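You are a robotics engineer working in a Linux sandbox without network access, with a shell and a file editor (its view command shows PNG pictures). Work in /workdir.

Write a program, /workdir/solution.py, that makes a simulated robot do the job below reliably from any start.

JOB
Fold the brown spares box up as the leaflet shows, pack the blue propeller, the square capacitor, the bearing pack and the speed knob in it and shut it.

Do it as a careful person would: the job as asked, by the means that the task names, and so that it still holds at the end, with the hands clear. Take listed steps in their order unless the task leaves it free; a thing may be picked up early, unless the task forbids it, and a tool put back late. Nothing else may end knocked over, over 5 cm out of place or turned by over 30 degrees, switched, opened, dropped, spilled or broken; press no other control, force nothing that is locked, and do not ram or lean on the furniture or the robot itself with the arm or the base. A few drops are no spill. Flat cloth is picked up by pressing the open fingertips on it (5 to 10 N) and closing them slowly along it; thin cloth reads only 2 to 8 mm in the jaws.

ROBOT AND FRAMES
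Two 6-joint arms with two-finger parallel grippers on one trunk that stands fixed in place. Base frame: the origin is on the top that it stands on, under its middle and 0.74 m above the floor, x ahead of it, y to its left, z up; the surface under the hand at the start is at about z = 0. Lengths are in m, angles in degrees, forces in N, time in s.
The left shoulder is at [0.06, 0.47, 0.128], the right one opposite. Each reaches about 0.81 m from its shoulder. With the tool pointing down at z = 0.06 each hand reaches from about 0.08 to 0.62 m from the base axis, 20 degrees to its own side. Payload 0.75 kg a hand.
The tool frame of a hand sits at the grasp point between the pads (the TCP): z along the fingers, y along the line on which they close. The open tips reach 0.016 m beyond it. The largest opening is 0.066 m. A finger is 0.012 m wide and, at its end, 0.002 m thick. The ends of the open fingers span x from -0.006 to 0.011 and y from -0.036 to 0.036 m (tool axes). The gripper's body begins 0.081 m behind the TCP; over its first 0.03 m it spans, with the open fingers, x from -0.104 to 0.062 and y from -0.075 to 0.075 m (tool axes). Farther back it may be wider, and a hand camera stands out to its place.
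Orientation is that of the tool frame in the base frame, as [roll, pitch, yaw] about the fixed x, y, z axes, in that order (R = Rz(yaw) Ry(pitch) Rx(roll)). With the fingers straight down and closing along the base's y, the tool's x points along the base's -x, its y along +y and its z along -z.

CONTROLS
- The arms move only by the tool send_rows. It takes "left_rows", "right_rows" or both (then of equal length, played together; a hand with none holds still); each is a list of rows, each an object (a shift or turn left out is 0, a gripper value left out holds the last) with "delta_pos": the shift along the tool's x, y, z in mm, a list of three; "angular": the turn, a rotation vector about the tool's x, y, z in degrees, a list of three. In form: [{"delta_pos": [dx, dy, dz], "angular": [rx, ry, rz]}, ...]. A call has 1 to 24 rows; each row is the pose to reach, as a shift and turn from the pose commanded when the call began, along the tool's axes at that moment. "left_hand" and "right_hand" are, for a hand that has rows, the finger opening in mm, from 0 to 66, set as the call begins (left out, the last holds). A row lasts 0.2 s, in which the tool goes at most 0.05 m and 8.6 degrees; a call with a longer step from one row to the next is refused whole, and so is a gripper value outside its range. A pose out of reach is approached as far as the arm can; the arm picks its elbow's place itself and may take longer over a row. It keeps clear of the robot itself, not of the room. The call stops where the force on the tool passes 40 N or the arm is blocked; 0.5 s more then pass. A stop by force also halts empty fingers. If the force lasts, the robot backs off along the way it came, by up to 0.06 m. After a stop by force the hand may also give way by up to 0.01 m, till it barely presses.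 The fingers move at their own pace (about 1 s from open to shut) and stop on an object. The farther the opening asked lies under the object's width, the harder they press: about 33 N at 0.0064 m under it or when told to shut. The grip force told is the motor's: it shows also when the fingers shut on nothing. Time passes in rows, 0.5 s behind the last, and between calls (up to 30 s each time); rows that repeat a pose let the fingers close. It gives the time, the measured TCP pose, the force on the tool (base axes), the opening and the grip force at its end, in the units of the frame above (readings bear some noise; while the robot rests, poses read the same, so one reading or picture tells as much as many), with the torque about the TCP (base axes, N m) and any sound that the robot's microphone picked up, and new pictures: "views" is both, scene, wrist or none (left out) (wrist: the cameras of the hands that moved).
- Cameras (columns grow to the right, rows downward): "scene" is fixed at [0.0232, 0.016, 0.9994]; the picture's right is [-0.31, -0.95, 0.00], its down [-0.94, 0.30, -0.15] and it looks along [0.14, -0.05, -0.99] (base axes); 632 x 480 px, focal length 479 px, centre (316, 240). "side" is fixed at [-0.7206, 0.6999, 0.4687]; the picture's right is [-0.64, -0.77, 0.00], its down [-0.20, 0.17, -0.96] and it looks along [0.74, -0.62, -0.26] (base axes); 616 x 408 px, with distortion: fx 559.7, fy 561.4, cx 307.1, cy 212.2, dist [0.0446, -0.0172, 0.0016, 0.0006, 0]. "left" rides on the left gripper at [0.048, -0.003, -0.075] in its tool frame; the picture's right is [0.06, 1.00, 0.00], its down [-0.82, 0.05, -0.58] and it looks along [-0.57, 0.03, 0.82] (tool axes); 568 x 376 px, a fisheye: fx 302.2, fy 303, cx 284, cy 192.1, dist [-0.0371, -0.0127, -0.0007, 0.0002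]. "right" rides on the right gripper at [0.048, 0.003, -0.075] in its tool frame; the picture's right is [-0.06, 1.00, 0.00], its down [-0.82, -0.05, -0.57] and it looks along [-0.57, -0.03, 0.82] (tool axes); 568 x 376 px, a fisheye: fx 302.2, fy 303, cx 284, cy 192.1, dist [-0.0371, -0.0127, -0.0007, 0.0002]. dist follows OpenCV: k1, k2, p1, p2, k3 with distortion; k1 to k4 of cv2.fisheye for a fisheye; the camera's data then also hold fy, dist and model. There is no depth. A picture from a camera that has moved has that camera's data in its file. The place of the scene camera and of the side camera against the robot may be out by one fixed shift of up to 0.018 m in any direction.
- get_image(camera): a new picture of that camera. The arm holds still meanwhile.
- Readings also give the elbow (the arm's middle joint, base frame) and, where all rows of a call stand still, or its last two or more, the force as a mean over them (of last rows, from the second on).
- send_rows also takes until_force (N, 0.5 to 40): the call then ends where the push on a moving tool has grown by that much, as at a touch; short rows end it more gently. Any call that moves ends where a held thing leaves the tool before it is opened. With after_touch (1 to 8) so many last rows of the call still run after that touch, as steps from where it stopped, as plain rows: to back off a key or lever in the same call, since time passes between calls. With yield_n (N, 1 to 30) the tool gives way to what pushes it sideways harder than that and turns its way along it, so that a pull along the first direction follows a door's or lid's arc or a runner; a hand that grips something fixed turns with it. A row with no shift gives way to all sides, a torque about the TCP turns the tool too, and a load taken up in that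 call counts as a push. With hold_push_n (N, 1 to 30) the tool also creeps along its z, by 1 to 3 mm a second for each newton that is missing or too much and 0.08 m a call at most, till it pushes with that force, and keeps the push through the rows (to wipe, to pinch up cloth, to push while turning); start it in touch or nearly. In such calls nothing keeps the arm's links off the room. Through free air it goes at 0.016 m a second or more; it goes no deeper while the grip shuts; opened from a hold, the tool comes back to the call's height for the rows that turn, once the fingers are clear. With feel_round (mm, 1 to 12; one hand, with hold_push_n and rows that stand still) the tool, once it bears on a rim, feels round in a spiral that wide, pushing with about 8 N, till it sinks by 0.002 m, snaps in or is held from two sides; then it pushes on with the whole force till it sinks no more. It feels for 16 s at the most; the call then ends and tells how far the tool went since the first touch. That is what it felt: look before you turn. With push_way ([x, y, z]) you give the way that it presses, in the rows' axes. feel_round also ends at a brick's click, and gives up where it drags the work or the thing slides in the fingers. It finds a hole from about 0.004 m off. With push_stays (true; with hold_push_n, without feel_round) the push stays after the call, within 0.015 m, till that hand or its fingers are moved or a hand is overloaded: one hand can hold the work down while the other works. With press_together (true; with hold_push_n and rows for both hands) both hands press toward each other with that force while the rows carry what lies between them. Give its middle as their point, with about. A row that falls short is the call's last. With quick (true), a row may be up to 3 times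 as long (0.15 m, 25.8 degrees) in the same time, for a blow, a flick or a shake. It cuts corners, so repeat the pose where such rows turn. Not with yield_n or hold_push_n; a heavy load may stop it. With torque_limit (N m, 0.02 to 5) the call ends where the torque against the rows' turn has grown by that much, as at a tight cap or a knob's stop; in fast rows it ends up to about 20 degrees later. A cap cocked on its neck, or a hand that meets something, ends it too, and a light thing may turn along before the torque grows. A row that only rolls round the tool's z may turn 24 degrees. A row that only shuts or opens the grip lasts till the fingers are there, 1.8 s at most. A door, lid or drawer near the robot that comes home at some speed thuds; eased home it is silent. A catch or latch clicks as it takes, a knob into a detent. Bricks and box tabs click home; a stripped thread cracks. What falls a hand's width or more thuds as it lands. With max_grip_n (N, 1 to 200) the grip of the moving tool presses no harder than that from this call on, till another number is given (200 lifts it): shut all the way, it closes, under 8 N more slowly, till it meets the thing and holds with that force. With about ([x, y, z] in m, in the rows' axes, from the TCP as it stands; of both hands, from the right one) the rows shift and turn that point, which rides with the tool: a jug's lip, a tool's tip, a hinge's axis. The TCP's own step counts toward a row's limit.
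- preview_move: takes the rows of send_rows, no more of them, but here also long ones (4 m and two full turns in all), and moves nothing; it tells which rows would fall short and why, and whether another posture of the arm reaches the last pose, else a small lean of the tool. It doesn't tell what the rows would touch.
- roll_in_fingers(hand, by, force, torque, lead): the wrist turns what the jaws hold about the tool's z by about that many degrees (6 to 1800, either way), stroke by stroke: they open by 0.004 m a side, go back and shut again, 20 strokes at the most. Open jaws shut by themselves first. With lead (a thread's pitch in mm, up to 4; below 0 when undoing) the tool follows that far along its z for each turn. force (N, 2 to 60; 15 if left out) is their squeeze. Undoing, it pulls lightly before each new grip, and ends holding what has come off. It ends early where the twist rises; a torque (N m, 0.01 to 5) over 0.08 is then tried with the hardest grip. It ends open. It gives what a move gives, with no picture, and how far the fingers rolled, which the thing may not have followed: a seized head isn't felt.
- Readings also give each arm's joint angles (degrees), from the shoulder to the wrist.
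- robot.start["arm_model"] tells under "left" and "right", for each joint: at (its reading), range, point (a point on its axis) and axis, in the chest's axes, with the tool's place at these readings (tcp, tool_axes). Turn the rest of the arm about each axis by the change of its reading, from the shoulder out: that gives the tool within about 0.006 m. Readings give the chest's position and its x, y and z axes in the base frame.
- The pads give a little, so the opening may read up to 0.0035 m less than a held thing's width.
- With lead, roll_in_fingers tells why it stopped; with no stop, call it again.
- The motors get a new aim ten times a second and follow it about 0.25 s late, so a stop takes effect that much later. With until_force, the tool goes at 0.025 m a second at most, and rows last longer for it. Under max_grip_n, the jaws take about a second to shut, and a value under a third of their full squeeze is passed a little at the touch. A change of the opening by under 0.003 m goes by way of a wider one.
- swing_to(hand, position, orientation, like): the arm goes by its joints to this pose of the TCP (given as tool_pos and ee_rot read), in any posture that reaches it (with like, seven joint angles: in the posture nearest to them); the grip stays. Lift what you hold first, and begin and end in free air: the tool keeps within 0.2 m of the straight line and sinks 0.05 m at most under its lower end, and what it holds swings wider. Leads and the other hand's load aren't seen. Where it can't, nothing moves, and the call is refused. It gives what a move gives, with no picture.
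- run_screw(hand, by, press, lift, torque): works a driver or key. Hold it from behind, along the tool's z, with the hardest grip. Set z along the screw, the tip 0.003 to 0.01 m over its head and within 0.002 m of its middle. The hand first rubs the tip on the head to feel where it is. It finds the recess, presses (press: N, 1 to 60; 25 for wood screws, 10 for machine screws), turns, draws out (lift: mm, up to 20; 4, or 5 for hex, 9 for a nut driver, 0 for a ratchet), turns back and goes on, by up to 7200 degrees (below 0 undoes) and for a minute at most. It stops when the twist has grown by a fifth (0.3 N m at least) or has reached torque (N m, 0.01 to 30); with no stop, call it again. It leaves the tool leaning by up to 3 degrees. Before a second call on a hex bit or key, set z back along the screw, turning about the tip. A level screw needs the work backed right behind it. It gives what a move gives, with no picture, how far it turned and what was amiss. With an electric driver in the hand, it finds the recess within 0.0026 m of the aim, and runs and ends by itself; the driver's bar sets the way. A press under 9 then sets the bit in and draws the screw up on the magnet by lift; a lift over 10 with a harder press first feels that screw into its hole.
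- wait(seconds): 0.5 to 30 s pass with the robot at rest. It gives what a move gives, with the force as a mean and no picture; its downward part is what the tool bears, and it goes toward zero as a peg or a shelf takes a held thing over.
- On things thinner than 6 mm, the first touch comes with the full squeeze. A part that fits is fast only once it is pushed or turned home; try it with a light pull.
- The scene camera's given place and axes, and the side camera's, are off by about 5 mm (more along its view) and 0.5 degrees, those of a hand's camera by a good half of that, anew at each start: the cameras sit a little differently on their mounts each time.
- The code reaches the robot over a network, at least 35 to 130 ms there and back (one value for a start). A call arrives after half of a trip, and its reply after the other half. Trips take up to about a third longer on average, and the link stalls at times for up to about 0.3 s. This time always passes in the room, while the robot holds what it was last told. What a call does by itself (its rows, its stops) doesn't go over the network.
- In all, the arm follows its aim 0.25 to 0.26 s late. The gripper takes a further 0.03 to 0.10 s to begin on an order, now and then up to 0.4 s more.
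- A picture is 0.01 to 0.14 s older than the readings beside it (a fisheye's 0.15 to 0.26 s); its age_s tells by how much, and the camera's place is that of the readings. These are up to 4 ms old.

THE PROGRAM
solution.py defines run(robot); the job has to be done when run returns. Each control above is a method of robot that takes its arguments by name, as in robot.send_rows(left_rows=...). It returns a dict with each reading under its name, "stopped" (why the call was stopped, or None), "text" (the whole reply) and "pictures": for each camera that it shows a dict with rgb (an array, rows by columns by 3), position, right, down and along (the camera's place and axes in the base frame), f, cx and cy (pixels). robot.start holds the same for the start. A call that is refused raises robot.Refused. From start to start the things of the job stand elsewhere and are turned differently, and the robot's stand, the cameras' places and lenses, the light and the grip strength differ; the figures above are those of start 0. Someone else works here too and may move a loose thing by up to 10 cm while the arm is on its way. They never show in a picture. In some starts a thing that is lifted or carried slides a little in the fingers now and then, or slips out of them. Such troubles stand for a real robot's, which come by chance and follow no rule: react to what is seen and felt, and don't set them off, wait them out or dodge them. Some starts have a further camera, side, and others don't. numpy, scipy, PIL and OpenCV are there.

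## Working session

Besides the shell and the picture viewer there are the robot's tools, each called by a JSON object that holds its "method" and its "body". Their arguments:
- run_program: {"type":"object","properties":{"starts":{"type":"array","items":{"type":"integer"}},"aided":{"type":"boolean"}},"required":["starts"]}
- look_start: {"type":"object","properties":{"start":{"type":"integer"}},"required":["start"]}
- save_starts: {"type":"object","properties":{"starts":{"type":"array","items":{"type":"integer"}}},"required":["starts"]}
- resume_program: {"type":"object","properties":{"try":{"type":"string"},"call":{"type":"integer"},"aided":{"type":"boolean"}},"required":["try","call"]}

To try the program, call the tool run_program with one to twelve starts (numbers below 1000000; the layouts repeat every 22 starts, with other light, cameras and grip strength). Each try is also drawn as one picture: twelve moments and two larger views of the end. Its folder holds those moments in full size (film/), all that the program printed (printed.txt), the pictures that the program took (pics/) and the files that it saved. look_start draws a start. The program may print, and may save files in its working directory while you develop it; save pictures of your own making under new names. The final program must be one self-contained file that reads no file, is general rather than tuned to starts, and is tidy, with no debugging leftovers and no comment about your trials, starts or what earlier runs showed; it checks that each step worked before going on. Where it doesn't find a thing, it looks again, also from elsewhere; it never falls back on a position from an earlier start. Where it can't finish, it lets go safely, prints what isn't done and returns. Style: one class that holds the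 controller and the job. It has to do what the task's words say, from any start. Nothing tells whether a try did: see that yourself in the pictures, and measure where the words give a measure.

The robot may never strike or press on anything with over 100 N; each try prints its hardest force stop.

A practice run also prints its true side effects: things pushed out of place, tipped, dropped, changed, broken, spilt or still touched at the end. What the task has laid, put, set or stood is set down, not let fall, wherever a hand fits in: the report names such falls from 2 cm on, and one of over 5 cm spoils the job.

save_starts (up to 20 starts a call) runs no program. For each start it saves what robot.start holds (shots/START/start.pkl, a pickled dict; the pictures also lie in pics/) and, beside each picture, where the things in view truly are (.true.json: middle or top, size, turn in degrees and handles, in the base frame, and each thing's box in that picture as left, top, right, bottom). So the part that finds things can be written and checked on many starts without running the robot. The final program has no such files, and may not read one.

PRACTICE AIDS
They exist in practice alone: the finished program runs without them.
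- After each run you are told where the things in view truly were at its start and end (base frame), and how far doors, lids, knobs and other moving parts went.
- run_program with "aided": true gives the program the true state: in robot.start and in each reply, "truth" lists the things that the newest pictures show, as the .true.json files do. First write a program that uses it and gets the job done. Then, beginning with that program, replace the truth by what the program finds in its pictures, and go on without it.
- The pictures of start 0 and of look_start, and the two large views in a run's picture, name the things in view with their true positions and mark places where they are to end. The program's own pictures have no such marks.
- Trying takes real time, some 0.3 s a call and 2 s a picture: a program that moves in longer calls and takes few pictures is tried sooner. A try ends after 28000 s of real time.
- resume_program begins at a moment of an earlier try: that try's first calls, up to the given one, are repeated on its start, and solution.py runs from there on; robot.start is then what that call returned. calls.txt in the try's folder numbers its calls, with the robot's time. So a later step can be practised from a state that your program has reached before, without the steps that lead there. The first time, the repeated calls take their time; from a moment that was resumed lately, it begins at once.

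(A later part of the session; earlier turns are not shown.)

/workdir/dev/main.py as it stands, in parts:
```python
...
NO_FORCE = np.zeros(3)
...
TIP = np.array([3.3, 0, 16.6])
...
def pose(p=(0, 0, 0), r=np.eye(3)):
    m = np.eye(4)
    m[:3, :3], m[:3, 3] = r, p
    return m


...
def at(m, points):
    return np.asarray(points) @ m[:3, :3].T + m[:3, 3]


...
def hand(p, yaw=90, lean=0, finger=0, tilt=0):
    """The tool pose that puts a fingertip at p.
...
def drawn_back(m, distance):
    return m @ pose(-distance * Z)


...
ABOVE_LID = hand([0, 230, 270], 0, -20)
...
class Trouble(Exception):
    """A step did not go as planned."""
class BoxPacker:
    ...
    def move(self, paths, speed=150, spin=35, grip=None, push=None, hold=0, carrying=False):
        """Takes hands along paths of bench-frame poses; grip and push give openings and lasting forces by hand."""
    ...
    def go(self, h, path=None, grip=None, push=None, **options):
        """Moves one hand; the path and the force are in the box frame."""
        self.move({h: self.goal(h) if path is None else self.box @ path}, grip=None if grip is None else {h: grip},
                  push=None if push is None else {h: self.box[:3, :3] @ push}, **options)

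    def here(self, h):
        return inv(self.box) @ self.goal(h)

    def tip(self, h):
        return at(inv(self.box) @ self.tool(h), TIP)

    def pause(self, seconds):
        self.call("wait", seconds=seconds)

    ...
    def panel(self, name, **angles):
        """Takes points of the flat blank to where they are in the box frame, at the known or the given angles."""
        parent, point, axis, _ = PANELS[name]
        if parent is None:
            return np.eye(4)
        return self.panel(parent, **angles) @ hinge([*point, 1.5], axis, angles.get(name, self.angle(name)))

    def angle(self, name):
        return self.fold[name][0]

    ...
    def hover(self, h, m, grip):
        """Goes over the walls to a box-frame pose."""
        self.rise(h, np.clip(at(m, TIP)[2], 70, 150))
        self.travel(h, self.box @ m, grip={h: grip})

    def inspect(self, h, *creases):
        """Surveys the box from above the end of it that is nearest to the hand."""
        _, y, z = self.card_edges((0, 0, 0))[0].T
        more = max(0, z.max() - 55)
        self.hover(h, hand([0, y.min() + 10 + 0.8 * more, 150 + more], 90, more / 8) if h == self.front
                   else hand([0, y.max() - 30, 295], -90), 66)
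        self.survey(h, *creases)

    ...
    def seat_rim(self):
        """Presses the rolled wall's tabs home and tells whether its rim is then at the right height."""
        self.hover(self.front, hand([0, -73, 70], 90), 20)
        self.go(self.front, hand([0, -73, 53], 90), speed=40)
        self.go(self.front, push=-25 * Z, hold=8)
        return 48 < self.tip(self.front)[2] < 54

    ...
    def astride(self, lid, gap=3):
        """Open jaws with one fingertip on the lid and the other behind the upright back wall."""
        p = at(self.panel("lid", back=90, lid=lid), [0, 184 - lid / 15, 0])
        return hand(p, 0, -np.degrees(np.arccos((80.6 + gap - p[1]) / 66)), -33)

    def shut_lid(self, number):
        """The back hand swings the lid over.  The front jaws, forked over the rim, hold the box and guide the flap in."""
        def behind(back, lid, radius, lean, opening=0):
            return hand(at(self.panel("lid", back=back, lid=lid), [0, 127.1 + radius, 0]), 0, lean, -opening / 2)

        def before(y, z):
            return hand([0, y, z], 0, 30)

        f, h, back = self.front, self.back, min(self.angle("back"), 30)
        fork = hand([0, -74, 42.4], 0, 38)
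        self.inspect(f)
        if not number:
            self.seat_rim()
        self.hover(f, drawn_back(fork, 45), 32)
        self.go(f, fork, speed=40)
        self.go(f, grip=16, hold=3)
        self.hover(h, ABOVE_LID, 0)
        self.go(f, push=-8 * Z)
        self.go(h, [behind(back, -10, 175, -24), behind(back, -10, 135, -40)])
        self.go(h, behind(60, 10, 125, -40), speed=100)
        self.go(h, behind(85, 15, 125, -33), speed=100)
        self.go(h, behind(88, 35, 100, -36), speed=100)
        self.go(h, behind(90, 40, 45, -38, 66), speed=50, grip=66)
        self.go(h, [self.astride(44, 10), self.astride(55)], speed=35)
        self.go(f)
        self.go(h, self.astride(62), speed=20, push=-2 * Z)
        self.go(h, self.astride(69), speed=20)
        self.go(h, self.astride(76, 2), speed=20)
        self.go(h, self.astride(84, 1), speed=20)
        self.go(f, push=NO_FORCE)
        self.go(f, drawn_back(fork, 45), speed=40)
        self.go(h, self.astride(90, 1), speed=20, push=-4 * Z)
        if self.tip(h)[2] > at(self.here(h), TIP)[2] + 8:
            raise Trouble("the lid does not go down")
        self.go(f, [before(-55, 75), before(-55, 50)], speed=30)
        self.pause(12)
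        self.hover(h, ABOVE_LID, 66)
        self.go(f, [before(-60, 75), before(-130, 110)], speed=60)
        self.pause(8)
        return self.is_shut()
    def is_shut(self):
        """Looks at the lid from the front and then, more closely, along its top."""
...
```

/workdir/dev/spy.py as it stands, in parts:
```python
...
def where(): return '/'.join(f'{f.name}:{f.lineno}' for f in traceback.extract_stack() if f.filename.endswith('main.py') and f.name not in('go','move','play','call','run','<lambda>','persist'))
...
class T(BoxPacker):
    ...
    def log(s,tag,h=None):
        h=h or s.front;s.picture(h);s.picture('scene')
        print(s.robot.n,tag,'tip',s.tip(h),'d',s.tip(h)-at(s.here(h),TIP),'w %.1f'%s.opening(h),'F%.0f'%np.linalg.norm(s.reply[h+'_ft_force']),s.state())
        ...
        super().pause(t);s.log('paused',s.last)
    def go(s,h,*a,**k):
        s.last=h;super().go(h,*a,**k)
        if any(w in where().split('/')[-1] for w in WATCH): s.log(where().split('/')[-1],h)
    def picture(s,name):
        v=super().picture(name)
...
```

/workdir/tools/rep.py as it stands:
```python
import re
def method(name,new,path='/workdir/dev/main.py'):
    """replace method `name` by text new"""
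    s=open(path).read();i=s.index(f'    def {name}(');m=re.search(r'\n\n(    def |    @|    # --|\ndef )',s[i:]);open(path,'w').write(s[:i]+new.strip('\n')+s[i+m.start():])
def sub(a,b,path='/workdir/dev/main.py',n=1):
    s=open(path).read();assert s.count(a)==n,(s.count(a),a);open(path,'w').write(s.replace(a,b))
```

View /workdir/view/b.png

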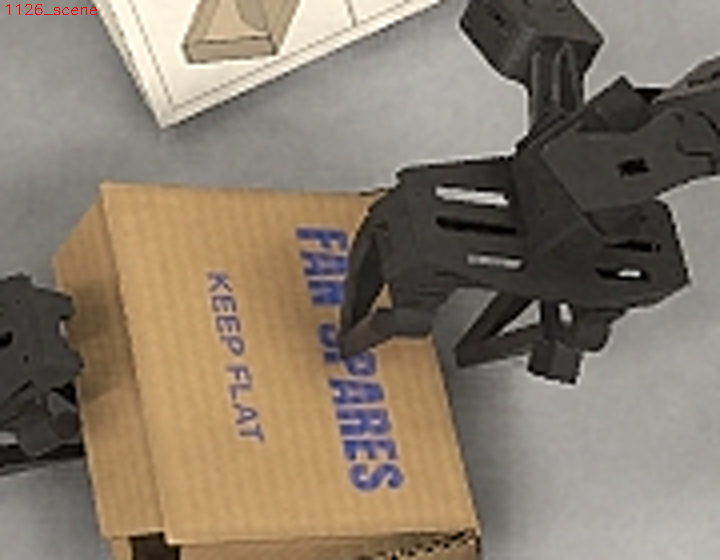

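View /workdir/view/a.png

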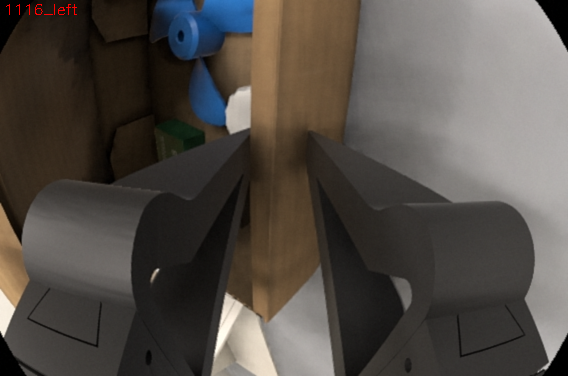

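```bash
cd /workdir && tools/py - <<'EOF'
from rep import *
sub('''        fork = hand([0, -74, 42.4], 0, 38)
''','')
sub('''        def before(y, z):
            return hand([0, y, z], 0, 30)
''','''        def fork(lean):
            return hand([0, -80, 38], 0, lean, -8)

        def before(y, z):
            return hand([0, y, z], 0, 30)
''')
sub('''        self.hover(f, drawn_back(fork, 45), 32)
        self.go(f, fork, speed=40)
''','''        self.hover(f, drawn_back(fork(38), 45), 32)
        self.go(f, fork(38), speed=40)
''')
sub('''        self.go(h, [self.astride(44, 10), self.astride(55)], speed=35)
        self.go(f)
        self.go(h, self.astride(62), speed=20, push=-2 * Z)
        self.go(h, self.astride(69), speed=20)
        self.go(h, self.astride(76, 2), speed=20)
        self.go(h, self.astride(84, 1), speed=20)
        self.go(f, push=NO_FORCE)
        self.go(f, drawn_back(fork, 45), speed=40)
''','''        self.go(h, [self.astride(44, 10), self.astride(52)], speed=35)
        self.go(f, [fork(48), fork(58)], push=NO_FORCE, spin=20)
        self.go(h, [self.astride(61), self.astride(70)], speed=20, push=-2 * Z)
        self.go(f, [fork(45), fork(33)], spin=15)
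        self.go(h, self.astride(76, 2), speed=20)
        self.go(h, self.astride(82, 2), speed=20)
        self.go(f, drawn_back(fork(38), 45), speed=40)
''')
EOF
```

```text
(no output)
```

{"method": "resume_program", "body": {"try": "066_start1", "call": 1008, "aided": true}}

```text
start 1: the program ran to its end; ended at 1588 s after 91 calls; force stops 0; side effects: none; picture: runs/075_start1/film.png
truly, at the start (base frame, m): brown spares box middle [0.144, -0.188, 0.002], turned 152.0 degrees; blue propeller middle [0.243, 0.143, 0.01], turned -119.0 degrees; brown spares box inside top [0.143, -0.189, 0.003], turned 152.0 degrees; square capacitor middle [0.121, 0.18, 0.009], turned 133.0 degrees; bearing pack middle [0.348, 0.28, 0.009], turned -12.0 degrees; speed knob middle [0.238, 0.242, 0.009], turned 93.0 degrees; leaflet middle [0.502, -0.131, 0.133], turned -76.0 degrees; brown spares box left front ear middle [0.291, -0.146, 0.002], turned to -0.0 degrees (shut 90.0, open 0.0); brown spares box inner wall middle [0.218, -0.048, 0.002], turned to 0.0 degrees (shut 90.0, open 0.0); brown spares box wall top middle [0.205, -0.072, 0.002], turned to -0.0 degrees (shut 90.0, open 0.0); brown spares box front wall middle [0.192, -0.096, 0.002], turned to -0.0 degrees (shut 90.0, open 0.0); brown spares box left side middle [0.242, -0.239, 0.002], turned to 0.0 degrees (shut 90.0, open 0.0); desk calendar middle [0.61, 0.21, 0.065], turned -98.0 degrees; marker pen middle [0.53, 0.35, 0.009], turned -78.0 degrees; brown spares box right front ear middle [0.095, -0.043, 0.002], turned to -0.0 degrees (shut 90.0, open 0.0); brown spares box left back ear middle [0.194, -0.33, 0.002], turned to 0.0 degrees (shut 90.0, open 0.0)
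truly, at the end (base frame, m): brown spares box middle [0.192, 0.029, 0.002], turned 179.0 degrees; blue propeller middle [0.164, 0.024, 0.013], turned 0.0 degrees; brown spares box inside top [0.192, 0.027, 0.003], turned 179.0 degrees; square capacitor middle [0.245, 0.051, 0.012], turned 179.0 degrees; bearing pack middle [0.244, 0.0, 0.012], turned 177.0 degrees; speed knob middle [0.199, 0.075, 0.012], turned 66.0 degrees; brown spares box back wall middle [0.191, -0.051, 0.026], turned to 87.8 degrees (shut 90.0, open 0.0); brown spares box right back ear middle [0.131, -0.045, 0.026], turned to 92.3 degrees (shut 90.0, open 0.0); brown spares box left back ear middle [0.25, -0.047, 0.026], turned to 92.2 degrees (shut 90.0, open 0.0); brown spares box lid middle [0.192, 0.022, 0.047], turned to 94.4 degrees (shut 90.0, open 0.0); brown spares box right lid wing middle [0.111, 0.026, 0.028], turned to 92.7 degrees (shut 90.0, open 0.0); brown spares box left lid wing middle [0.273, 0.023, 0.028], turned to 92.0 degrees (shut 90.0, open 0.0); brown spares box right side middle [0.105, 0.03, 0.026], turned to 89.8 degrees (shut 90.0, open 0.0); brown spares box left side middle [0.279, 0.027, 0.026], turned to 89.8 degrees (shut 90.0, open 0.0); brown spares box wall top middle [0.193, 0.105, 0.05], turned to 89.6 degrees (shut 90.0, open 0.0); brown spares box lid flap middle [0.193, 0.096, 0.024], turned to 85.4 degrees (shut 90.0, open 0.0)
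truly, parts that move: brown spares box left front ear turns from 90 (shut) to 0 (open) degrees: -0 at the start, -0 to -0 on the way, -0 at the end; brown spares box inner wall turns from 90 (shut) to 0 (open) degrees: 0 at the start, 0 to 94.7 on the way, 89.5 at the end; brown spares box wall top turns from 90 (shut) to 0 (open) degrees: -0 at the start, -0 to 90.3 on the way, 89.6 at the end; brown spares box front wall turns from 90 (shut) to 0 (open) degrees: -0 at the start, -0 to 90.5 on the way, 89.4 at the end; brown spares box left side turns from 90 (shut) to 0 (open) degrees: 0 at the start, 0 to 89.8 on the way, 89.8 at the end; brown spares box right front ear turns from 90 (shut) to 0 (open) degrees: -0 at the start, -0 to 90.1 on the way, 89.6 at the end; brown spares box left back ear turns from 90 (shut) to 0 (open) degrees: 0 at the start, 0 to 97.8 on the way, 92.2 at the end; brown spares box right side turns from 90 (shut) to 0 (open) degrees: 89 at the start, 89 to 89.8 on the way, 89.8 at the end
```

```bash
cd /workdir && tools/o 100 | cut -c1-200
```

```text
== 075_start1
1014 survey [96 98] err [-3.8 -1.   0.1] BW=27
1024 shut_lid:1245 tip [  0.9 -71.2  42.9] d [ 0.9  2.5 -0. ] w 32.1 F4 err [-3.8 -0.4  0.2] IW=89 WT=90
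1027 shut_lid:1246 tip [  0.6 -70.4  42.3] d [ 0.6  3.3 -0.7] w 16.2 F4 err [-3.5 -4.9  0.4] 
1032 shut_lid:1248 tip [ -0.8 -71.4  40.2] d [-0.8  2.3 -2.8] w 17.3 F5 err [-3.3 -3.2  0.3] 
1035 shut_lid:1249 tip [  1.3 248.9  70. ] d [ 1.3  0.9 -0.2] w 0.0 F3 err [-3.2 -3.1  0.2] nW=93
1038 shut_lid:1250 tip [ -0.  147.4 158.9] d [-0.   0.1 -1.1] w 0.0 F5 err [-3.5 -0.8  0.5] tilt1 BW=63 LID=4
1041 shut_lid:1251 tip [  1.6  62.7 169.9] d [ 1.6 -0.3 -2.8] w 0.0 F5 err [-3.4 -0.9  0.4] tilt1 BW=90 LID=7
1044 shut_lid:1252 tip [  0.4  27.1 134.8] d [ 0.4 -0.5  0.7] w 0.0 F3 err [-3.1  0.   0.1] LID=30
1047 shut_lid:1253 tip [ 0.6 75.2 69.8] d [ 0.6 -2.1  5.1] w 66.0 F5 err [-2.8 -0.1 -0. ] LID=34
1050 shut_lid:1254 tip [ 1.4 61.4 60.8] d [1.4 0.6 1. ] w 65.8 F4 err [-3.   0.1  0. ] LID=48
1053 shut_lid:1255 tip [ -0.6 -78.3  42.5] d [-0.6 -2.5 -2.3] w 17.5 F2 err [-3.   2.  -0.6] 
1056 shut_lid:1256 tip [ 2.5 57.7 49.8] d [2.5 0.7 0.7] w 66.0 F7 err [-2.9  2.  -0.6] LID=66
   TEXT 1057 ['stopped in row 4 (left hand): the held thing left the tool; the commanded pose is now the '] shut_lid:1257 [-0.5, 1.1, 1.4] [0.1, -1.8, 1.6]
1060 shut_lid:1257 tip [  1.  -75.8  38.4] d [ 1.  -2.5 -4. ] w 19.8 F6 err [-3.1  1.3 -0.6] fBE=98 FL=100 nBE=98
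1063 shut_lid:1258 tip [ 2.9 53.8 44.6] d [ 2.9 -2.1  0.5] w 66.0 F6 err [-3.3  0.8 -0.3] LID=74 FL=105
   TEXT 1064 ['stopped in row 2 (left hand): the held thing left the tool; the commanded pose is now the '] shut_lid:1259 [-0.4, 1.6, -1.2] [-1.5, -2.0, 3.0]
1067 shut_lid:1259 tip [ 4.1 52.9 43.8] d [ 4.1 -2.6  4.5] w 66.0 F10 err [-3.5  0.7 -0.3] fBE=94 nBE=94
1070 shut_lid:1260 tip [  -0.4 -101.3   79.3] d [-0.4  0.1  0.9] w 16.3 F4 err [-3.3  0.8 -0.4] LID=80 FL=96
1073 shut_lid:1261 tip [ 1.2 54.6 29.9] d [ 1.2 -0.3 -1.7] w 66.0 F9 err [-2.7  0.3 -0.3] LID=94 FL=86
1076 shut_lid:1264 tip [ -0.8 -53.1  51.3] d [-0.8  1.9  1.3] w 16.3 F2 err [-2.8  0.4 -0.3] 
1079 paused tip [ -1.6 -53.8  49.5] d [-1.6  1.2 -0.5] w 16.2 F3 err [-3.1  0.3 -0.2] 
1085 shut_lid:1267 tip [  -0.3 -128.   109.6] d [-0.3  2.  -0.4] w 16.3 F4 err [-2.9  0.6 -0.2] 
1088 paused tip [  -0.8 -129.6  108.8] d [-0.8  0.4 -1.2] w 16.3 F2 err [-2.9  0.6 -0.2] 
1094 survey [95 97] back~87 lid~89 err [-4.  -1.3  0. ] 
1099 survey [94 97] lid~92 err [-4.4 -0.5  0.1] 
result True
07:38:28
```

```bash
cd /workdir && tools/py - <<'EOF'
from rep import *
method('shut_lid','''
    def shut_lid(self, number):
        """The back hand swings the lid over.  The front jaws, forked over the rim, hold the box and tuck the flap in."""
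        def behind(back, lid, radius, lean, opening=0):
            return hand(at(self.panel("lid", back=back, lid=lid), [0, 127.1 + radius, 0]), 0, lean, -opening / 2)

        def fork(lean, opening=20):
            return hand([0, -81, 31 + opening / 2], 0, lean, -opening / 2)

        def before(y, z):
            return hand([0, y, z], 0, 30)

        f, h, back = self.front, self.back, min(self.angle("back"), 30)
        self.inspect(f)
        if not number:
            self.seat_rim()
        self.hover(f, drawn_back(fork(38, 16), 45), 32)
        self.go(f, fork(38, 16), speed=40)
        self.go(f, grip=16, hold=3)
        self.hover(h, ABOVE_LID, 0)
        self.go(f, push=-8 * Z)
        self.go(h, [behind(back, -10, 175, -24), behind(back, -10, 135, -40)])
        self.go(h, [behind(60, 10, 125, -40), behind(85, 15, 125, -33), behind(88, 35, 100, -36)], speed=100)
        self.go(h, behind(90, 40, 45, -38, 66), speed=50, grip=66)
        self.go(h, [self.astride(44, 10), self.astride(52)], speed=35)
        self.go(f, [fork(42), fork(50), fork(58)], grip=20, push=NO_FORCE, spin=20)
        self.go(h, [self.astride(60), self.astride(67)], speed=20, push=-2 * Z)
        self.go(f, [fork(50), fork(41)], spin=15)
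        self.move({f: self.box @ [fork(41), fork(47)], h: self.box @ [self.astride(75, 2), self.astride(82, 2)]}, speed=20)
        self.go(f, drawn_back(fork(47), 45), speed=40)
        self.go(h, self.astride(90, 1), speed=20, push=-4 * Z)
        if self.tip(h)[2] > at(self.here(h), TIP)[2] + 8:
            raise Trouble("the lid does not go down")
        self.go(f, [before(-55, 75), before(-55, 50)], speed=30)
        self.pause(12)
        self.hover(h, ABOVE_LID, 66)
        self.go(f, [before(-60, 75), before(-130, 110)], speed=60)
        self.pause(8)
        return self.is_shut()
''')
EOF
```

```text
(no output)
```

{"method": "resume_program", "body": {"try": "066_start1", "call": 1008, "aided": true}}

```text
start 1: the program ran to its end; ended at 1576 s after 73 calls; force stops 0; side effects: none; picture: runs/076_start1/film.png
truly, at the start (base frame, m): brown spares box middle [0.144, -0.188, 0.002], turned 152.0 degrees; blue propeller middle [0.243, 0.143, 0.01], turned -119.0 degrees; brown spares box inside top [0.143, -0.189, 0.003], turned 152.0 degrees; square capacitor middle [0.121, 0.18, 0.009], turned 133.0 degrees; bearing pack middle [0.348, 0.28, 0.009], turned -12.0 degrees; speed knob middle [0.238, 0.242, 0.009], turned 93.0 degrees; leaflet middle [0.502, -0.131, 0.133], turned -76.0 degrees; brown spares box left front ear middle [0.291, -0.146, 0.002], turned to -0.0 degrees (shut 90.0, open 0.0); brown spares box inner wall middle [0.218, -0.048, 0.002], turned to 0.0 degrees (shut 90.0, open 0.0); brown spares box wall top middle [0.205, -0.072, 0.002], turned to -0.0 degrees (shut 90.0, open 0.0); brown spares box front wall middle [0.192, -0.096, 0.002], turned to -0.0 degrees (shut 90.0, open 0.0); brown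 spares box left side middle [0.242, -0.239, 0.002], turned to 0.0 degrees (shut 90.0, open 0.0); desk calendar middle [0.61, 0.21, 0.065], turned -98.0 degrees; marker pen middle [0.53, 0.35, 0.009], turned -78.0 degrees; brown spares box right front ear middle [0.095, -0.043, 0.002], turned to -0.0 degrees (shut 90.0, open 0.0); brown spares box left back ear middle [0.194, -0.33, 0.002], turned to 0.0 degrees (shut 90.0, open 0.0)
truly, at the end (base frame, m): brown spares box middle [0.193, 0.108, 0.002], turned 177.0 degrees; blue propeller middle [0.166, 0.127, 0.013], turned -17.0 degrees; brown spares box inside top [0.193, 0.106, 0.003], turned 177.0 degrees; square capacitor middle [0.25, 0.16, 0.012], turned 176.0 degrees; bearing pack middle [0.245, 0.087, 0.012], turned 174.0 degrees; speed knob middle [0.203, 0.161, 0.012], turned 64.0 degrees; brown spares box lid flap middle [0.189, 0.037, 0.191], turned to -67.8 degrees (shut 90.0, open 0.0); brown spares box lid middle [0.188, 0.026, 0.109], turned to 58.5 degrees (shut 90.0, open 0.0); brown spares box left lid wing middle [0.271, 0.039, 0.105], turned to 90.9 degrees (shut 90.0, open 0.0); brown spares box right lid wing middle [0.108, 0.049, 0.105], turned to 91.4 degrees (shut 90.0, open 0.0); brown spares box back wall middle [0.188, 0.014, 0.021], turned to 52.1 degrees (shut 90.0, open 0.0); brown spares box left back ear middle [0.248, 0.028, 0.026], turned to 89.0 degrees (shut 90.0, open 0.0); brown spares box right back ear middle [0.129, 0.035, 0.026], turned to 88.4 degrees (shut 90.0, open 0.0); brown spares box wall top middle [0.198, 0.184, 0.05], turned to 89.7 degrees (shut 90.0, open 0.0); brown spares box left side middle [0.28, 0.103, 0.026], turned to 89.8 degrees (shut 90.0,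 open 0.0); brown spares box right side middle [0.107, 0.113, 0.026], turned to 89.8 degrees (shut 90.0, open 0.0)
truly, parts that move: brown spares box left front ear turns from 90 (shut) to 0 (open) degrees: -0 at the start, -0 to -0 on the way, -0 at the end; brown spares box inner wall turns from 90 (shut) to 0 (open) degrees: 0 at the start, 0 to 94.7 on the way, 89.5 at the end; brown spares box wall top turns from 90 (shut) to 0 (open) degrees: -0 at the start, -0 to 90.3 on the way, 89.7 at the end; brown spares box front wall turns from 90 (shut) to 0 (open) degrees: -0 at the start, -0 to 90.3 on the way, 89.4 at the end; brown spares box left side turns from 90 (shut) to 0 (open) degrees: 0 at the start, 0 to 89.8 on the way, 89.8 at the end; brown spares box right front ear turns from 90 (shut) to 0 (open) degrees: -0 at the start, -0 to 89.6 on the way, 89.6 at the end; brown spares box left back ear turns from 90 (shut) to 0 (open) degrees: 0 at the start, 0 to 101.5 on the way, 89 at the end; brown spares box right side turns from 90 (shut) to 0 (open) degrees: 89 at the start, 89 to 89.8 on the way, 89.8 at the end
```

```bash
cd /workdir && tools/o 100 | cut -c1-200
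```

```text
== 076_start1
1014 survey [96 98] err [-4.2 -1.   0.1] BW=27
1024 shut_lid:1245 tip [  0.1 -72.6  42.9] d [ 0.1  2.1 -1. ] w 32.1 F4 err [-4.2 -0.3  0.1] IW=89 WT=90
1027 shut_lid:1246 tip [  0.5 -72.1  42.9] d [ 0.5  2.6 -1. ] w 16.2 F4 err [-4.2 -3.3  0.1] 
1032 shut_lid:1248 tip [ -0.5 -72.7  40.9] d [-0.5  2.  -3. ] w 16.9 F3 err [-4.2 -4.   0.2] 
1035 shut_lid:1249 tip [  1.1 248.6  69.9] d [ 1.1  0.6 -0.4] w 0.0 F2 err [-4.3 -4.1  0.3] nW=93
1038 shut_lid:1250 tip [  0.3  30.1 132.4] d [ 0.3  2.5 -1.8] w 0.0 F8 err [-2.5 -5.6 -0.5] tilt19 BW=91 LID=25
1041 shut_lid:1251 tip [ 1.6 76.4 66.9] d [ 1.6 -0.9  2.2] w 66.0 F5 err [-2.5  1.8  0.1] LID=33
1044 shut_lid:1252 tip [ 1.8 62.3 60.7] d [1.8 1.5 1. ] w 65.8 F4 err [-2.5  2.3  0.1] LID=46 FL=61
1047 shut_lid:1253 tip [ -1.  -77.5  46.8] d [-1.  -1.8 -2.7] w 20.7 F3 err [-3.   2.4 -0.3] 
1050 shut_lid:1254 tip [ 2.5 58.  51.6] d [2.5 0.5 0.4] w 66.0 F6 err [-3.3  2.2 -0.4] LID=63
1053 shut_lid:1255 tip [  0.8 -77.8  43.1] d [ 0.8 -4.4 -4.5] w 19.9 F7 err [-3.6  4.1 -0.4] LID=60 FL=82
1057 shut_lid:1257 tip [   1.2 -109.    76. ] d [ 1.2 -1.9 -3. ] w 20.1 F4 err [-5.1  8.8 -0.3] LID=67 FL=28
1060 shut_lid:1258 tip [ 4.1 50.6 36.7] d [ 4.1 -4.3  5.1] w 66.0 F9 err [-5.1  8.8 -0.3] fBE=89 BW=87 LID=86 FL=-32 nBE=89
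1063 shut_lid:1261 tip [  0.9 -49.   60.5] d [ 0.9  6.  10.5] w 21.7 F13 err [-4.   3.  -0.3] LID=96 FL=-140
1066 paused tip [  1.  -48.7  60.3] d [ 1.   6.3 10.3] w 21.5 F13 err [-4.   2.9 -0.3] 
1072 shut_lid:1264 tip [   0.5 -129.5  109.7] d [ 0.5  0.5 -0.3] w 20.4 F5 err [-4.7 69.2 -1. ] LID=76 FL=-65
1075 paused tip [   0.4 -130.8  109.1] d [ 0.4 -0.8 -0.9] w 20.4 F4 err [-4.8 69.4 -0.9] 
1081 survey [87 83] back~38 lid~76 err [-7.6 56.3 -0. ] BW=52 LID=58 FL=-68
result False
07:41:05
```

```bash
cd /workdir && tools/py - <<'EOF'
from rep import *
sub('''        def fork(lean, opening=20):
            return hand([0, -81, 31 + opening / 2], 0, lean, -opening / 2)
''','''        def fork(lean, opening=20):
            return hand([0, -80, 43], 0, lean, -opening / 2)
''')
sub('''        self.hover(f, drawn_back(fork(38, 16), 45), 32)
        self.go(f, fork(38, 16), speed=40)
        self.go(f, grip=16, hold=3)
        self.hover(h, ABOVE_LID, 0)
        self.go(f, push=-8 * Z)
''','''        self.hover(f, drawn_back(fork(52, 10), 45), 10)
        self.go(f, [pose([0, y, z]) @ fork(52, 10) for y, z in ((-12, 4), (-1.5, 4), (-1.5, 0))], speed=30)
        self.hover(h, ABOVE_LID, 0)
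        self.go(f, push=-16 * Z)
''')
sub('''behind(85, 15, 125, -33), behind(88, 35, 100, -36)], speed=100)''','''behind(85, 12, 115, -35), behind(88, 28, 80, -37)], speed=70)''')
sub('''        self.go(h, [self.astride(44, 10), self.astride(52)], speed=35)
        self.go(f, [fork(42), fork(50), fork(58)], grip=20, push=NO_FORCE, spin=20)
        self.go(h, [self.astride(60), self.astride(67)], speed=20, push=-2 * Z)
        self.go(f, [fork(50), fork(41)], spin=15)
''','''        self.go(h, [self.astride(44, 10), self.astride(52), self.astride(60)], speed=35)
        self.go(h, self.astride(69), speed=20, push=-2 * Z)
        self.go(f, push=NO_FORCE)
        self.go(f, [fork(52), fork(46), fork(40)], grip=20, speed=15, spin=15)
''')
sub('''[fork(41), fork(47)], h: self.box @ [self.astride(75, 2), self.astride(82, 2)]''','''[fork(40), fork(45)], h: self.box @ [self.astride(77, 2), self.astride(84, 2)]''')
sub('drawn_back(fork(47), 45)','drawn_back(fork(45), 45)')
EOF
python3 - <<'EOF'
s=open('/workdir/dev/spy.py').read()
s=s.replace('''    def go(s,h,*a,**k):
        s.last=h;super().go(h,*a,**k)
        if any(w in where().split('/')[-1] for w in WATCH): s.log(where().split('/')[-1],h)
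''','''    def move(s,paths,*a,**k):
        s.last=h=[*paths,*(k.get('grip') or {}),*(k.get('push') or {})][0];super().move(paths,*a,**k)
        if any(w in where().split('/')[-1] for w in WATCH): s.log(where().split('/')[-1],h)
''')
open('/workdir/dev/spy.py','w').write(s)
EOF
```

```text
(no output)
```

{"method": "resume_program", "body": {"try": "066_start1", "call": 1008, "aided": true}}

```text
start 1: the program ran to its end; ended at 1575 s after 72 calls; force stops 0; side effects: none; picture: runs/077_start1/film.png
truly, at the start (base frame, m): brown spares box middle [0.144, -0.188, 0.002], turned 152.0 degrees; blue propeller middle [0.243, 0.143, 0.01], turned -119.0 degrees; brown spares box inside top [0.143, -0.189, 0.003], turned 152.0 degrees; square capacitor middle [0.121, 0.18, 0.009], turned 133.0 degrees; bearing pack middle [0.348, 0.28, 0.009], turned -12.0 degrees; speed knob middle [0.238, 0.242, 0.009], turned 93.0 degrees; leaflet middle [0.502, -0.131, 0.133], turned -76.0 degrees; brown spares box left front ear middle [0.291, -0.146, 0.002], turned to -0.0 degrees (shut 90.0, open 0.0); brown spares box inner wall middle [0.218, -0.048, 0.002], turned to 0.0 degrees (shut 90.0, open 0.0); brown spares box wall top middle [0.205, -0.072, 0.002], turned to -0.0 degrees (shut 90.0, open 0.0); brown spares box front wall middle [0.192, -0.096, 0.002], turned to -0.0 degrees (shut 90.0, open 0.0); brown spares box left side middle [0.242, -0.239, 0.002], turned to 0.0 degrees (shut 90.0, open 0.0); desk calendar middle [0.61, 0.21, 0.065], turned -98.0 degrees; marker pen middle [0.53, 0.35, 0.009], turned -78.0 degrees; brown spares box right front ear middle [0.095, -0.043, 0.002], turned to -0.0 degrees (shut 90.0, open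 0.0); brown spares box left back ear middle [0.194, -0.33, 0.002], turned to 0.0 degrees (shut 90.0, open 0.0)
truly, at the end (base frame, m): brown spares box middle [0.195, 0.034, 0.002], turned 179.0 degrees; blue propeller middle [0.167, 0.031, 0.013], turned 0.0 degrees; brown spares box inside top [0.195, 0.033, 0.003], turned 179.0 degrees; square capacitor middle [0.248, 0.056, 0.012], turned 179.0 degrees; bearing pack middle [0.247, 0.006, 0.012], turned 177.0 degrees; speed knob middle [0.202, 0.077, 0.012], turned 67.0 degrees; brown spares box lid flap middle [0.194, -0.03, 0.2], turned to 0.9 degrees (shut 90.0, open 0.0); brown spares box lid middle [0.194, -0.055, 0.11], turned to 55.5 degrees (shut 90.0, open 0.0); brown spares box right lid wing middle [0.113, -0.036, 0.108], turned to 92.1 degrees (shut 90.0, open 0.0); brown spares box left lid wing middle [0.275, -0.038, 0.108], turned to 91.5 degrees (shut 90.0, open 0.0); brown spares box wall top middle [0.196, 0.11, 0.05], turned to 90.2 degrees (shut 90.0, open 0.0); brown spares box inner wall middle [0.196, 0.107, 0.026], turned to 88.9 degrees (shut 90.0, open 0.0); brown spares box front wall middle [0.196, 0.114, 0.026], turned to 89.4 degrees (shut 90.0, open 0.0); brown spares box right side middle [0.108, 0.036, 0.026], turned to 89.3 degrees (shut 90.0, open 0.0); brown spares box left side middle [0.282, 0.033, 0.026], turned to 89.3 degrees (shut 90.0, open 0.0); brown spares box right back ear middle [0.134, -0.041, 0.026], turned to 88.8 degrees (shut 90.0, open 0.0)
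truly, parts that move: brown spares box left front ear turns from 90 (shut) to 0 (open) degrees: -0 at the start, -0 to -0 on the way, -0 at the end; brown spares box inner wall turns from 90 (shut) to 0 (open) degrees: 0 at the start, 0 to 94.7 on the way, 88.9 at the end; brown spares box wall top turns from 90 (shut) to 0 (open) degrees: -0 at the start, -0 to 90.4 on the way, 90.2 at the end; brown spares box front wall turns from 90 (shut) to 0 (open) degrees: -0 at the start, -0 to 90.6 on the way, 89.4 at the end; brown spares box left side turns from 90 (shut) to 0 (open) degrees: 0 at the start, 0 to 89.4 on the way, 89.3 at the end; brown spares box right front ear turns from 90 (shut) to 0 (open) degrees: -0 at the start, -0 to 89.6 on the way, 89.6 at the end; brown spares box left back ear turns from 90 (shut) to 0 (open) degrees: 0 at the start, 0 to 97.3 on the way, 89 at the end; brown spares box right side turns from 90 (shut) to 0 (open) degrees: 89 at the start, 89 to 89.3 on the way, 89.3 at the end
```

```bash
cd /workdir && tools/o 100 | cut -c1-200
```

```text
== 077_start1
1014 survey [96 98] err [-3.8 -1.   0.1] BW=27
1024 shut_lid:1245 tip [ -0.2 -78.   46.9] d [-0.2  0.4 -0. ] w 10.2 F3 err [-3.8 -0.5  0.1] IW=89 WT=90
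1029 shut_lid:1247 tip [ -0.9 -78.4  45.5] d [-0.9  0.  -1.5] w 12.4 F17 err [-3.8 -0.5  0.1] 
1032 shut_lid:1248 tip [ -0.2 248.3  69. ] d [-0.2  0.3 -1.3] w 0.0 F2 err [-3.8 -0.5  0.1] nW=93
1035 shut_lid:1249 tip [  1.9  46.5 124.8] d [ 1.9 -0.6  2.8] w 0.0 F4 err [-4.5  1.5  0.6] BW=91 LID=21
1038 shut_lid:1250 tip [ 1.6 76.2 68.4] d [ 1.6 -1.1  3.7] w 65.8 F6 err [-4.4  1.5  0.6] LID=33
1041 shut_lid:1251 tip [ 2.4 58.3 54.7] d [ 2.4 -0.5 -0.7] w 65.5 F8 err [-4.4  1.6  0.6] LID=57
1044 shut_lid:1252 tip [ 2.1 56.5 50. ] d [ 2.1 -0.7  0.2] w 65.8 F5 err [-4.4  1.5  0.6] LID=66
1047 shut_lid:1253 tip [ -0.4 -77.6  46.8] d [-0.4  0.8 -0.1] w 10.6 F4 err [-4.4 -1.8  0.4] 
1050 shut_lid:1254 tip [  0.5 -75.6  45.1] d [ 0.5 -3.2 -4.3] w 19.6 F5 err [-5.   0.2  0.1] FL=94
1053 shut_lid:1255 tip [  1.6 -78.2  44.6] d [ 1.6 -5.2 -5.5] w 19.6 F5 err [-6.   4.2  0.1] fBE=97 FL=97 nBE=97
1056 shut_lid:1256 tip [  -0.  -106.5   79.5] d [-0.  -1.7 -2.4] w 20.3 F3 err [-6.1  5.9  0. ] fBE=94 LID=77 FL=60 nBE=94
1059 shut_lid:1257 tip [ 1.  52.  35.6] d [ 1.  -2.9  4. ] w 66.0 F10 err [-6.   5.6  0.1] LID=84 FL=51
1062 shut_lid:1260 tip [ -0.7 -52.3  57. ] d [-0.7  2.7  7. ] w 19.6 F10 err [-6.   5.3  0.1] fBE=90 BW=87 LID=93 FL=-28 nBE=90
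1065 paused tip [ -0.7 -52.1  55. ] d [-0.7  2.9  5. ] w 19.6 F7 err [-6.1  5.3  0.1] FL=-39
1071 shut_lid:1263 tip [   0.7 -130.1  109.3] d [ 0.7 -0.1 -0.7] w 20.3 F4 err [-5.9  6.2 -0. ] BW=50 LID=56 FL=1
1074 paused tip [   0.3 -131.3  109. ] d [ 0.3 -1.3 -1. ] w 20.3 F3 err [-5.9  6.2 -0. ] 
1080 survey [93 98] back~55 lid~50 err [-4.  -0.2  0. ] 
result False
07:43:55
```

```bash
cd /workdir && grep -h "bench z" runs/06[0-9]*/out.txt runs/05*/out.txt | tr '\n' ' '; tools/py - <<'EOF'
from rep import *
method('shut_lid','''
    def shut_lid(self, number):
        """The back hand swings the lid over while the front hand first holds the rim and then tucks the flap in."""
        def behind(back, lid, radius, lean, opening=0):
            return hand(at(self.panel("lid", back=back, lid=lid), [0, 127.1 + radius, 0]), 0, lean, -opening / 2)

        def before(*points, lean=52):
            return [hand([0, y, z], 0, lean, 5) for y, z in points]

        f, h, back = self.front, self.back, min(self.angle("back"), 30)
        self.inspect(f)
        if not number:
            self.seat_rim()
        self.hover(f, *before((-110, 80)), 10)
        self.go(f, before((-86, 55), (-75, 55), (-75, 51)), speed=30)
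        self.hover(h, ABOVE_LID, 0)
        self.go(f, push=-16 * Z)
        self.go(h, [behind(back, -10, 175, -24), behind(back, -10, 135, -40)])
        self.go(h, [behind(60, 10, 125, -40), behind(85, 12, 115, -35), behind(88, 28, 80, -37)], speed=70)
        self.go(h, behind(90, 40, 45, -38, 66), speed=50, grip=66)
        self.go(h, [self.astride(44, 10), self.astride(53), self.astride(62)], speed=35)
        self.go(f, push=NO_FORCE)
        self.go(f, before((-85, 55), (-100, 65), (-98, 87)), speed=50)
        self.go(h, self.astride(70), speed=20, push=-2 * Z)
        self.go(f, before((-63, 86)), speed=30, push=3 * Y)
        self.move({f: self.box @ before((-68, 60)), h: self.box @ self.astride(83, 1)}, speed=20)
        self.go(f, before((-75, 62), (-100, 80)), push=NO_FORCE)
        self.go(h, self.astride(90, 1), speed=20, push=-4 * Z)
        if self.tip(h)[2] > at(self.here(h), TIP)[2] + 8:
            raise Trouble("the lid does not go down")
        self.go(f, before((-51, 80), (-51, 55), lean=30), speed=30)
        self.pause(12)
        self.hover(h, ABOVE_LID, 66)
        self.go(f, before((-56, 80), (-130, 110), lean=30), speed=60)
        self.pause(8)
        return self.is_shut()
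''')
EOF
```

```text
296 bench z 0.6 336 bench z -0.5 404 bench z 0.1 434 bench z 0.1 474 bench z -0.2 263 bench z 0.1 303 bench z 0.0 244 bench z -1.1 284 bench z -0.4 301 bench z 0.6 341 bench z -0.2 187 bench z -0.5 240 bench z -0.0 
```

{"method": "resume_program", "body": {"try": "066_start1", "call": 1008, "aided": true}}

```text
start 1: the program ran to its end; ended at 1585 s after 80 calls; force stops 0; side effects: none; picture: runs/078_start1/film.png
truly, at the start (base frame, m): brown spares box middle [0.144, -0.188, 0.002], turned 152.0 degrees; blue propeller middle [0.243, 0.143, 0.01], turned -119.0 degrees; brown spares box inside top [0.143, -0.189, 0.003], turned 152.0 degrees; square capacitor middle [0.121, 0.18, 0.009], turned 133.0 degrees; bearing pack middle [0.348, 0.28, 0.009], turned -12.0 degrees; speed knob middle [0.238, 0.242, 0.009], turned 93.0 degrees; leaflet middle [0.502, -0.131, 0.133], turned -76.0 degrees; brown spares box left front ear middle [0.291, -0.146, 0.002], turned to -0.0 degrees (shut 90.0, open 0.0); brown spares box inner wall middle [0.218, -0.048, 0.002], turned to 0.0 degrees (shut 90.0, open 0.0); brown spares box wall top middle [0.205, -0.072, 0.002], turned to -0.0 degrees (shut 90.0, open 0.0); brown spares box front wall middle [0.192, -0.096, 0.002], turned to -0.0 degrees (shut 90.0, open 0.0); brown spares box left side middle [0.242, -0.239, 0.002], turned to 0.0 degrees (shut 90.0, open 0.0); desk calendar middle [0.61, 0.21, 0.065], turned -98.0 degrees; marker pen middle [0.53, 0.35, 0.009], turned -78.0 degrees; brown spares box right front ear middle [0.095, -0.043, 0.002], turned to -0.0 degrees (shut 90.0, open 0.0); brown spares box left back ear middle [0.194, -0.33, 0.002],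 turned to 0.0 degrees (shut 90.0, open 0.0)
truly, at the end (base frame, m): brown spares box middle [0.193, 0.029, 0.002], turned 179.0 degrees; blue propeller middle [0.165, 0.024, 0.013], turned 0.0 degrees; brown spares box inside top [0.193, 0.027, 0.003], turned 179.0 degrees; square capacitor middle [0.246, 0.051, 0.012], turned 180.0 degrees; bearing pack middle [0.246, 0.001, 0.012], turned 178.0 degrees; speed knob middle [0.2, 0.074, 0.012], turned 67.0 degrees; brown spares box back wall middle [0.193, -0.051, 0.026], turned to 87.5 degrees (shut 90.0, open 0.0); brown spares box right back ear middle [0.133, -0.047, 0.026], turned to 89.4 degrees (shut 90.0, open 0.0); brown spares box left back ear middle [0.252, -0.048, 0.026], turned to 89.4 degrees (shut 90.0, open 0.0); brown spares box lid middle [0.193, 0.022, 0.046], turned to 94.8 degrees (shut 90.0, open 0.0); brown spares box right lid wing middle [0.112, 0.025, 0.028], turned to 92.5 degrees (shut 90.0, open 0.0); brown spares box left lid wing middle [0.275, 0.023, 0.028], turned to 91.8 degrees (shut 90.0, open 0.0); brown spares box right side middle [0.107, 0.03, 0.026], turned to 89.7 degrees (shut 90.0, open 0.0); brown spares box left side middle [0.28, 0.028, 0.026], turned to 89.7 degrees (shut 90.0, open 0.0); brown spares box wall top middle [0.194, 0.105, 0.05], turned to 90.3 degrees (shut 90.0, open 0.0); brown spares box lid flap middle [0.194, 0.097, 0.024], turned to 84.8 degrees (shut 90.0, open 0.0)
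truly, parts that move: brown spares box left front ear turns from 90 (shut) to 0 (open) degrees: -0 at the start, -0 to -0 on the way, -0 at the end; brown spares box inner wall turns from 90 (shut) to 0 (open) degrees: 0 at the start, 0 to 94.7 on the way, 88.8 at the end; brown spares box wall top turns from 90 (shut) to 0 (open) degrees: -0 at the start, -0 to 90.5 on the way, 90.3 at the end; brown spares box front wall turns from 90 (shut) to 0 (open) degrees: -0 at the start, -0 to 90.6 on the way, 89.4 at the end; brown spares box left side turns from 90 (shut) to 0 (open) degrees: 0 at the start, 0 to 89.7 on the way, 89.7 at the end; brown spares box right front ear turns from 90 (shut) to 0 (open) degrees: -0 at the start, -0 to 89.6 on the way, 89.6 at the end; brown spares box left back ear turns from 90 (shut) to 0 (open) degrees: 0 at the start, 0 to 94 on the way, 89.4 at the end; brown spares box right side turns from 90 (shut) to 0 (open) degrees: 89 at the start, 89 to 89.7 on the way, 89.7 at the end
```

```bash
cd /workdir && tools/o 100 | cut -c1-200
```

```text
== 078_start1
1014 survey [96 98] err [-4.2 -1.   0.1] BW=27
1024 shut_lid:1242 tip [ -2.1 -77.7  46.9] d [-2.1  0.4 -0.2] w 10.5 F5 err [-4.2 -0.8  0.1] IW=89 WT=90
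1029 shut_lid:1244 tip [ -2.3 -77.5  45.5] d [-2.3  0.6 -1.6] w 12.4 F17 err [-4.2 -0.9  0.1] 
1032 shut_lid:1245 tip [  0.8 248.1  69.3] d [ 0.8  0.  -0.9] w 0.0 F2 err [-4.3 -0.8  0.1] nW=93
1035 shut_lid:1246 tip [  2.4  46.6 125.2] d [ 2.4 -0.5  3.2] w 0.0 F4 err [-5.2  1.5  0.7] BW=91 LID=21
1038 shut_lid:1247 tip [ 1.7 75.9 67.9] d [ 1.7 -1.5  3.3] w 65.7 F5 err [-5.1  1.6  0.7] LID=33
1041 shut_lid:1248 tip [ 1.5 57.4 53.8] d [ 1.5 -1.  -0.5] w 65.4 F7 err [-5.3  1.5  0.7] LID=59
1044 shut_lid:1249 tip [ -2.2 -78.3  47. ] d [-2.2 -0.2 -0. ] w 9.2 F5 err [-5.   0.9  0.4] 
1047 shut_lid:1250 tip [  0.6 -99.9  84. ] d [0.6 1.1 1. ] w 9.5 F3 err [-5.   1.5  0.4] 
1050 shut_lid:1251 tip [ 1.7 55.7 50.2] d [ 1.7 -1.4  1. ] w 65.8 F4 err [-5.   1.5  0.5] LID=67
1053 shut_lid:1252 tip [ -0.7 -66.3  82.3] d [-0.7 -0.3  0.2] w 9.0 F7 err [-5.   1.5  0.5] FL=111
1056 shut_lid:1253 tip [  0.4 -69.7  56. ] d [ 0.4  1.4 -0.1] w 8.9 F2 err [-5.   1.4  0.4] LID=79
1059 shut_lid:1254 tip [   0.5 -103.    75.1] d [ 0.5  0.1 -0.9] w 9.5 F5 err [-5.   1.6  0.4] FL=95
1062 shut_lid:1255 tip [ 0.3 54.7 30.7] d [ 0.3 -0.2 -0.9] w 66.0 F5 err [-5.   1.   0.5] fBE=89 BW=88 LID=94 FL=86 nBE=89
1065 shut_lid:1258 tip [ -0.6 -53.8  53.6] d [-0.6  1.5  1.1] w 9.5 F2 err [-4.7  0.9  0.4] 
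1068 paused tip [ -1.6 -54.8  51.3] d [-1.6  0.5 -1.2] w 9.5 F1 err [-4.7  0.9  0.3] 
1074 shut_lid:1261 tip [   0.3 -134.3  107.3] d [ 0.3  0.1 -0.2] w 9.5 F3 err [-4.6  0.8  0.3] 
1077 paused tip [   0.3 -135.2  106.7] d [ 0.3 -0.9 -0.8] w 9.5 F3 err [-4.6  0.8  0.3] 
1083 survey [95 97] back~87 lid~90 err [-4.2 -1.4 -0. ] 
1088 survey [96 97] lid~92 err [-4.5 -0.6  0.2] 
result True
07:46:56
```

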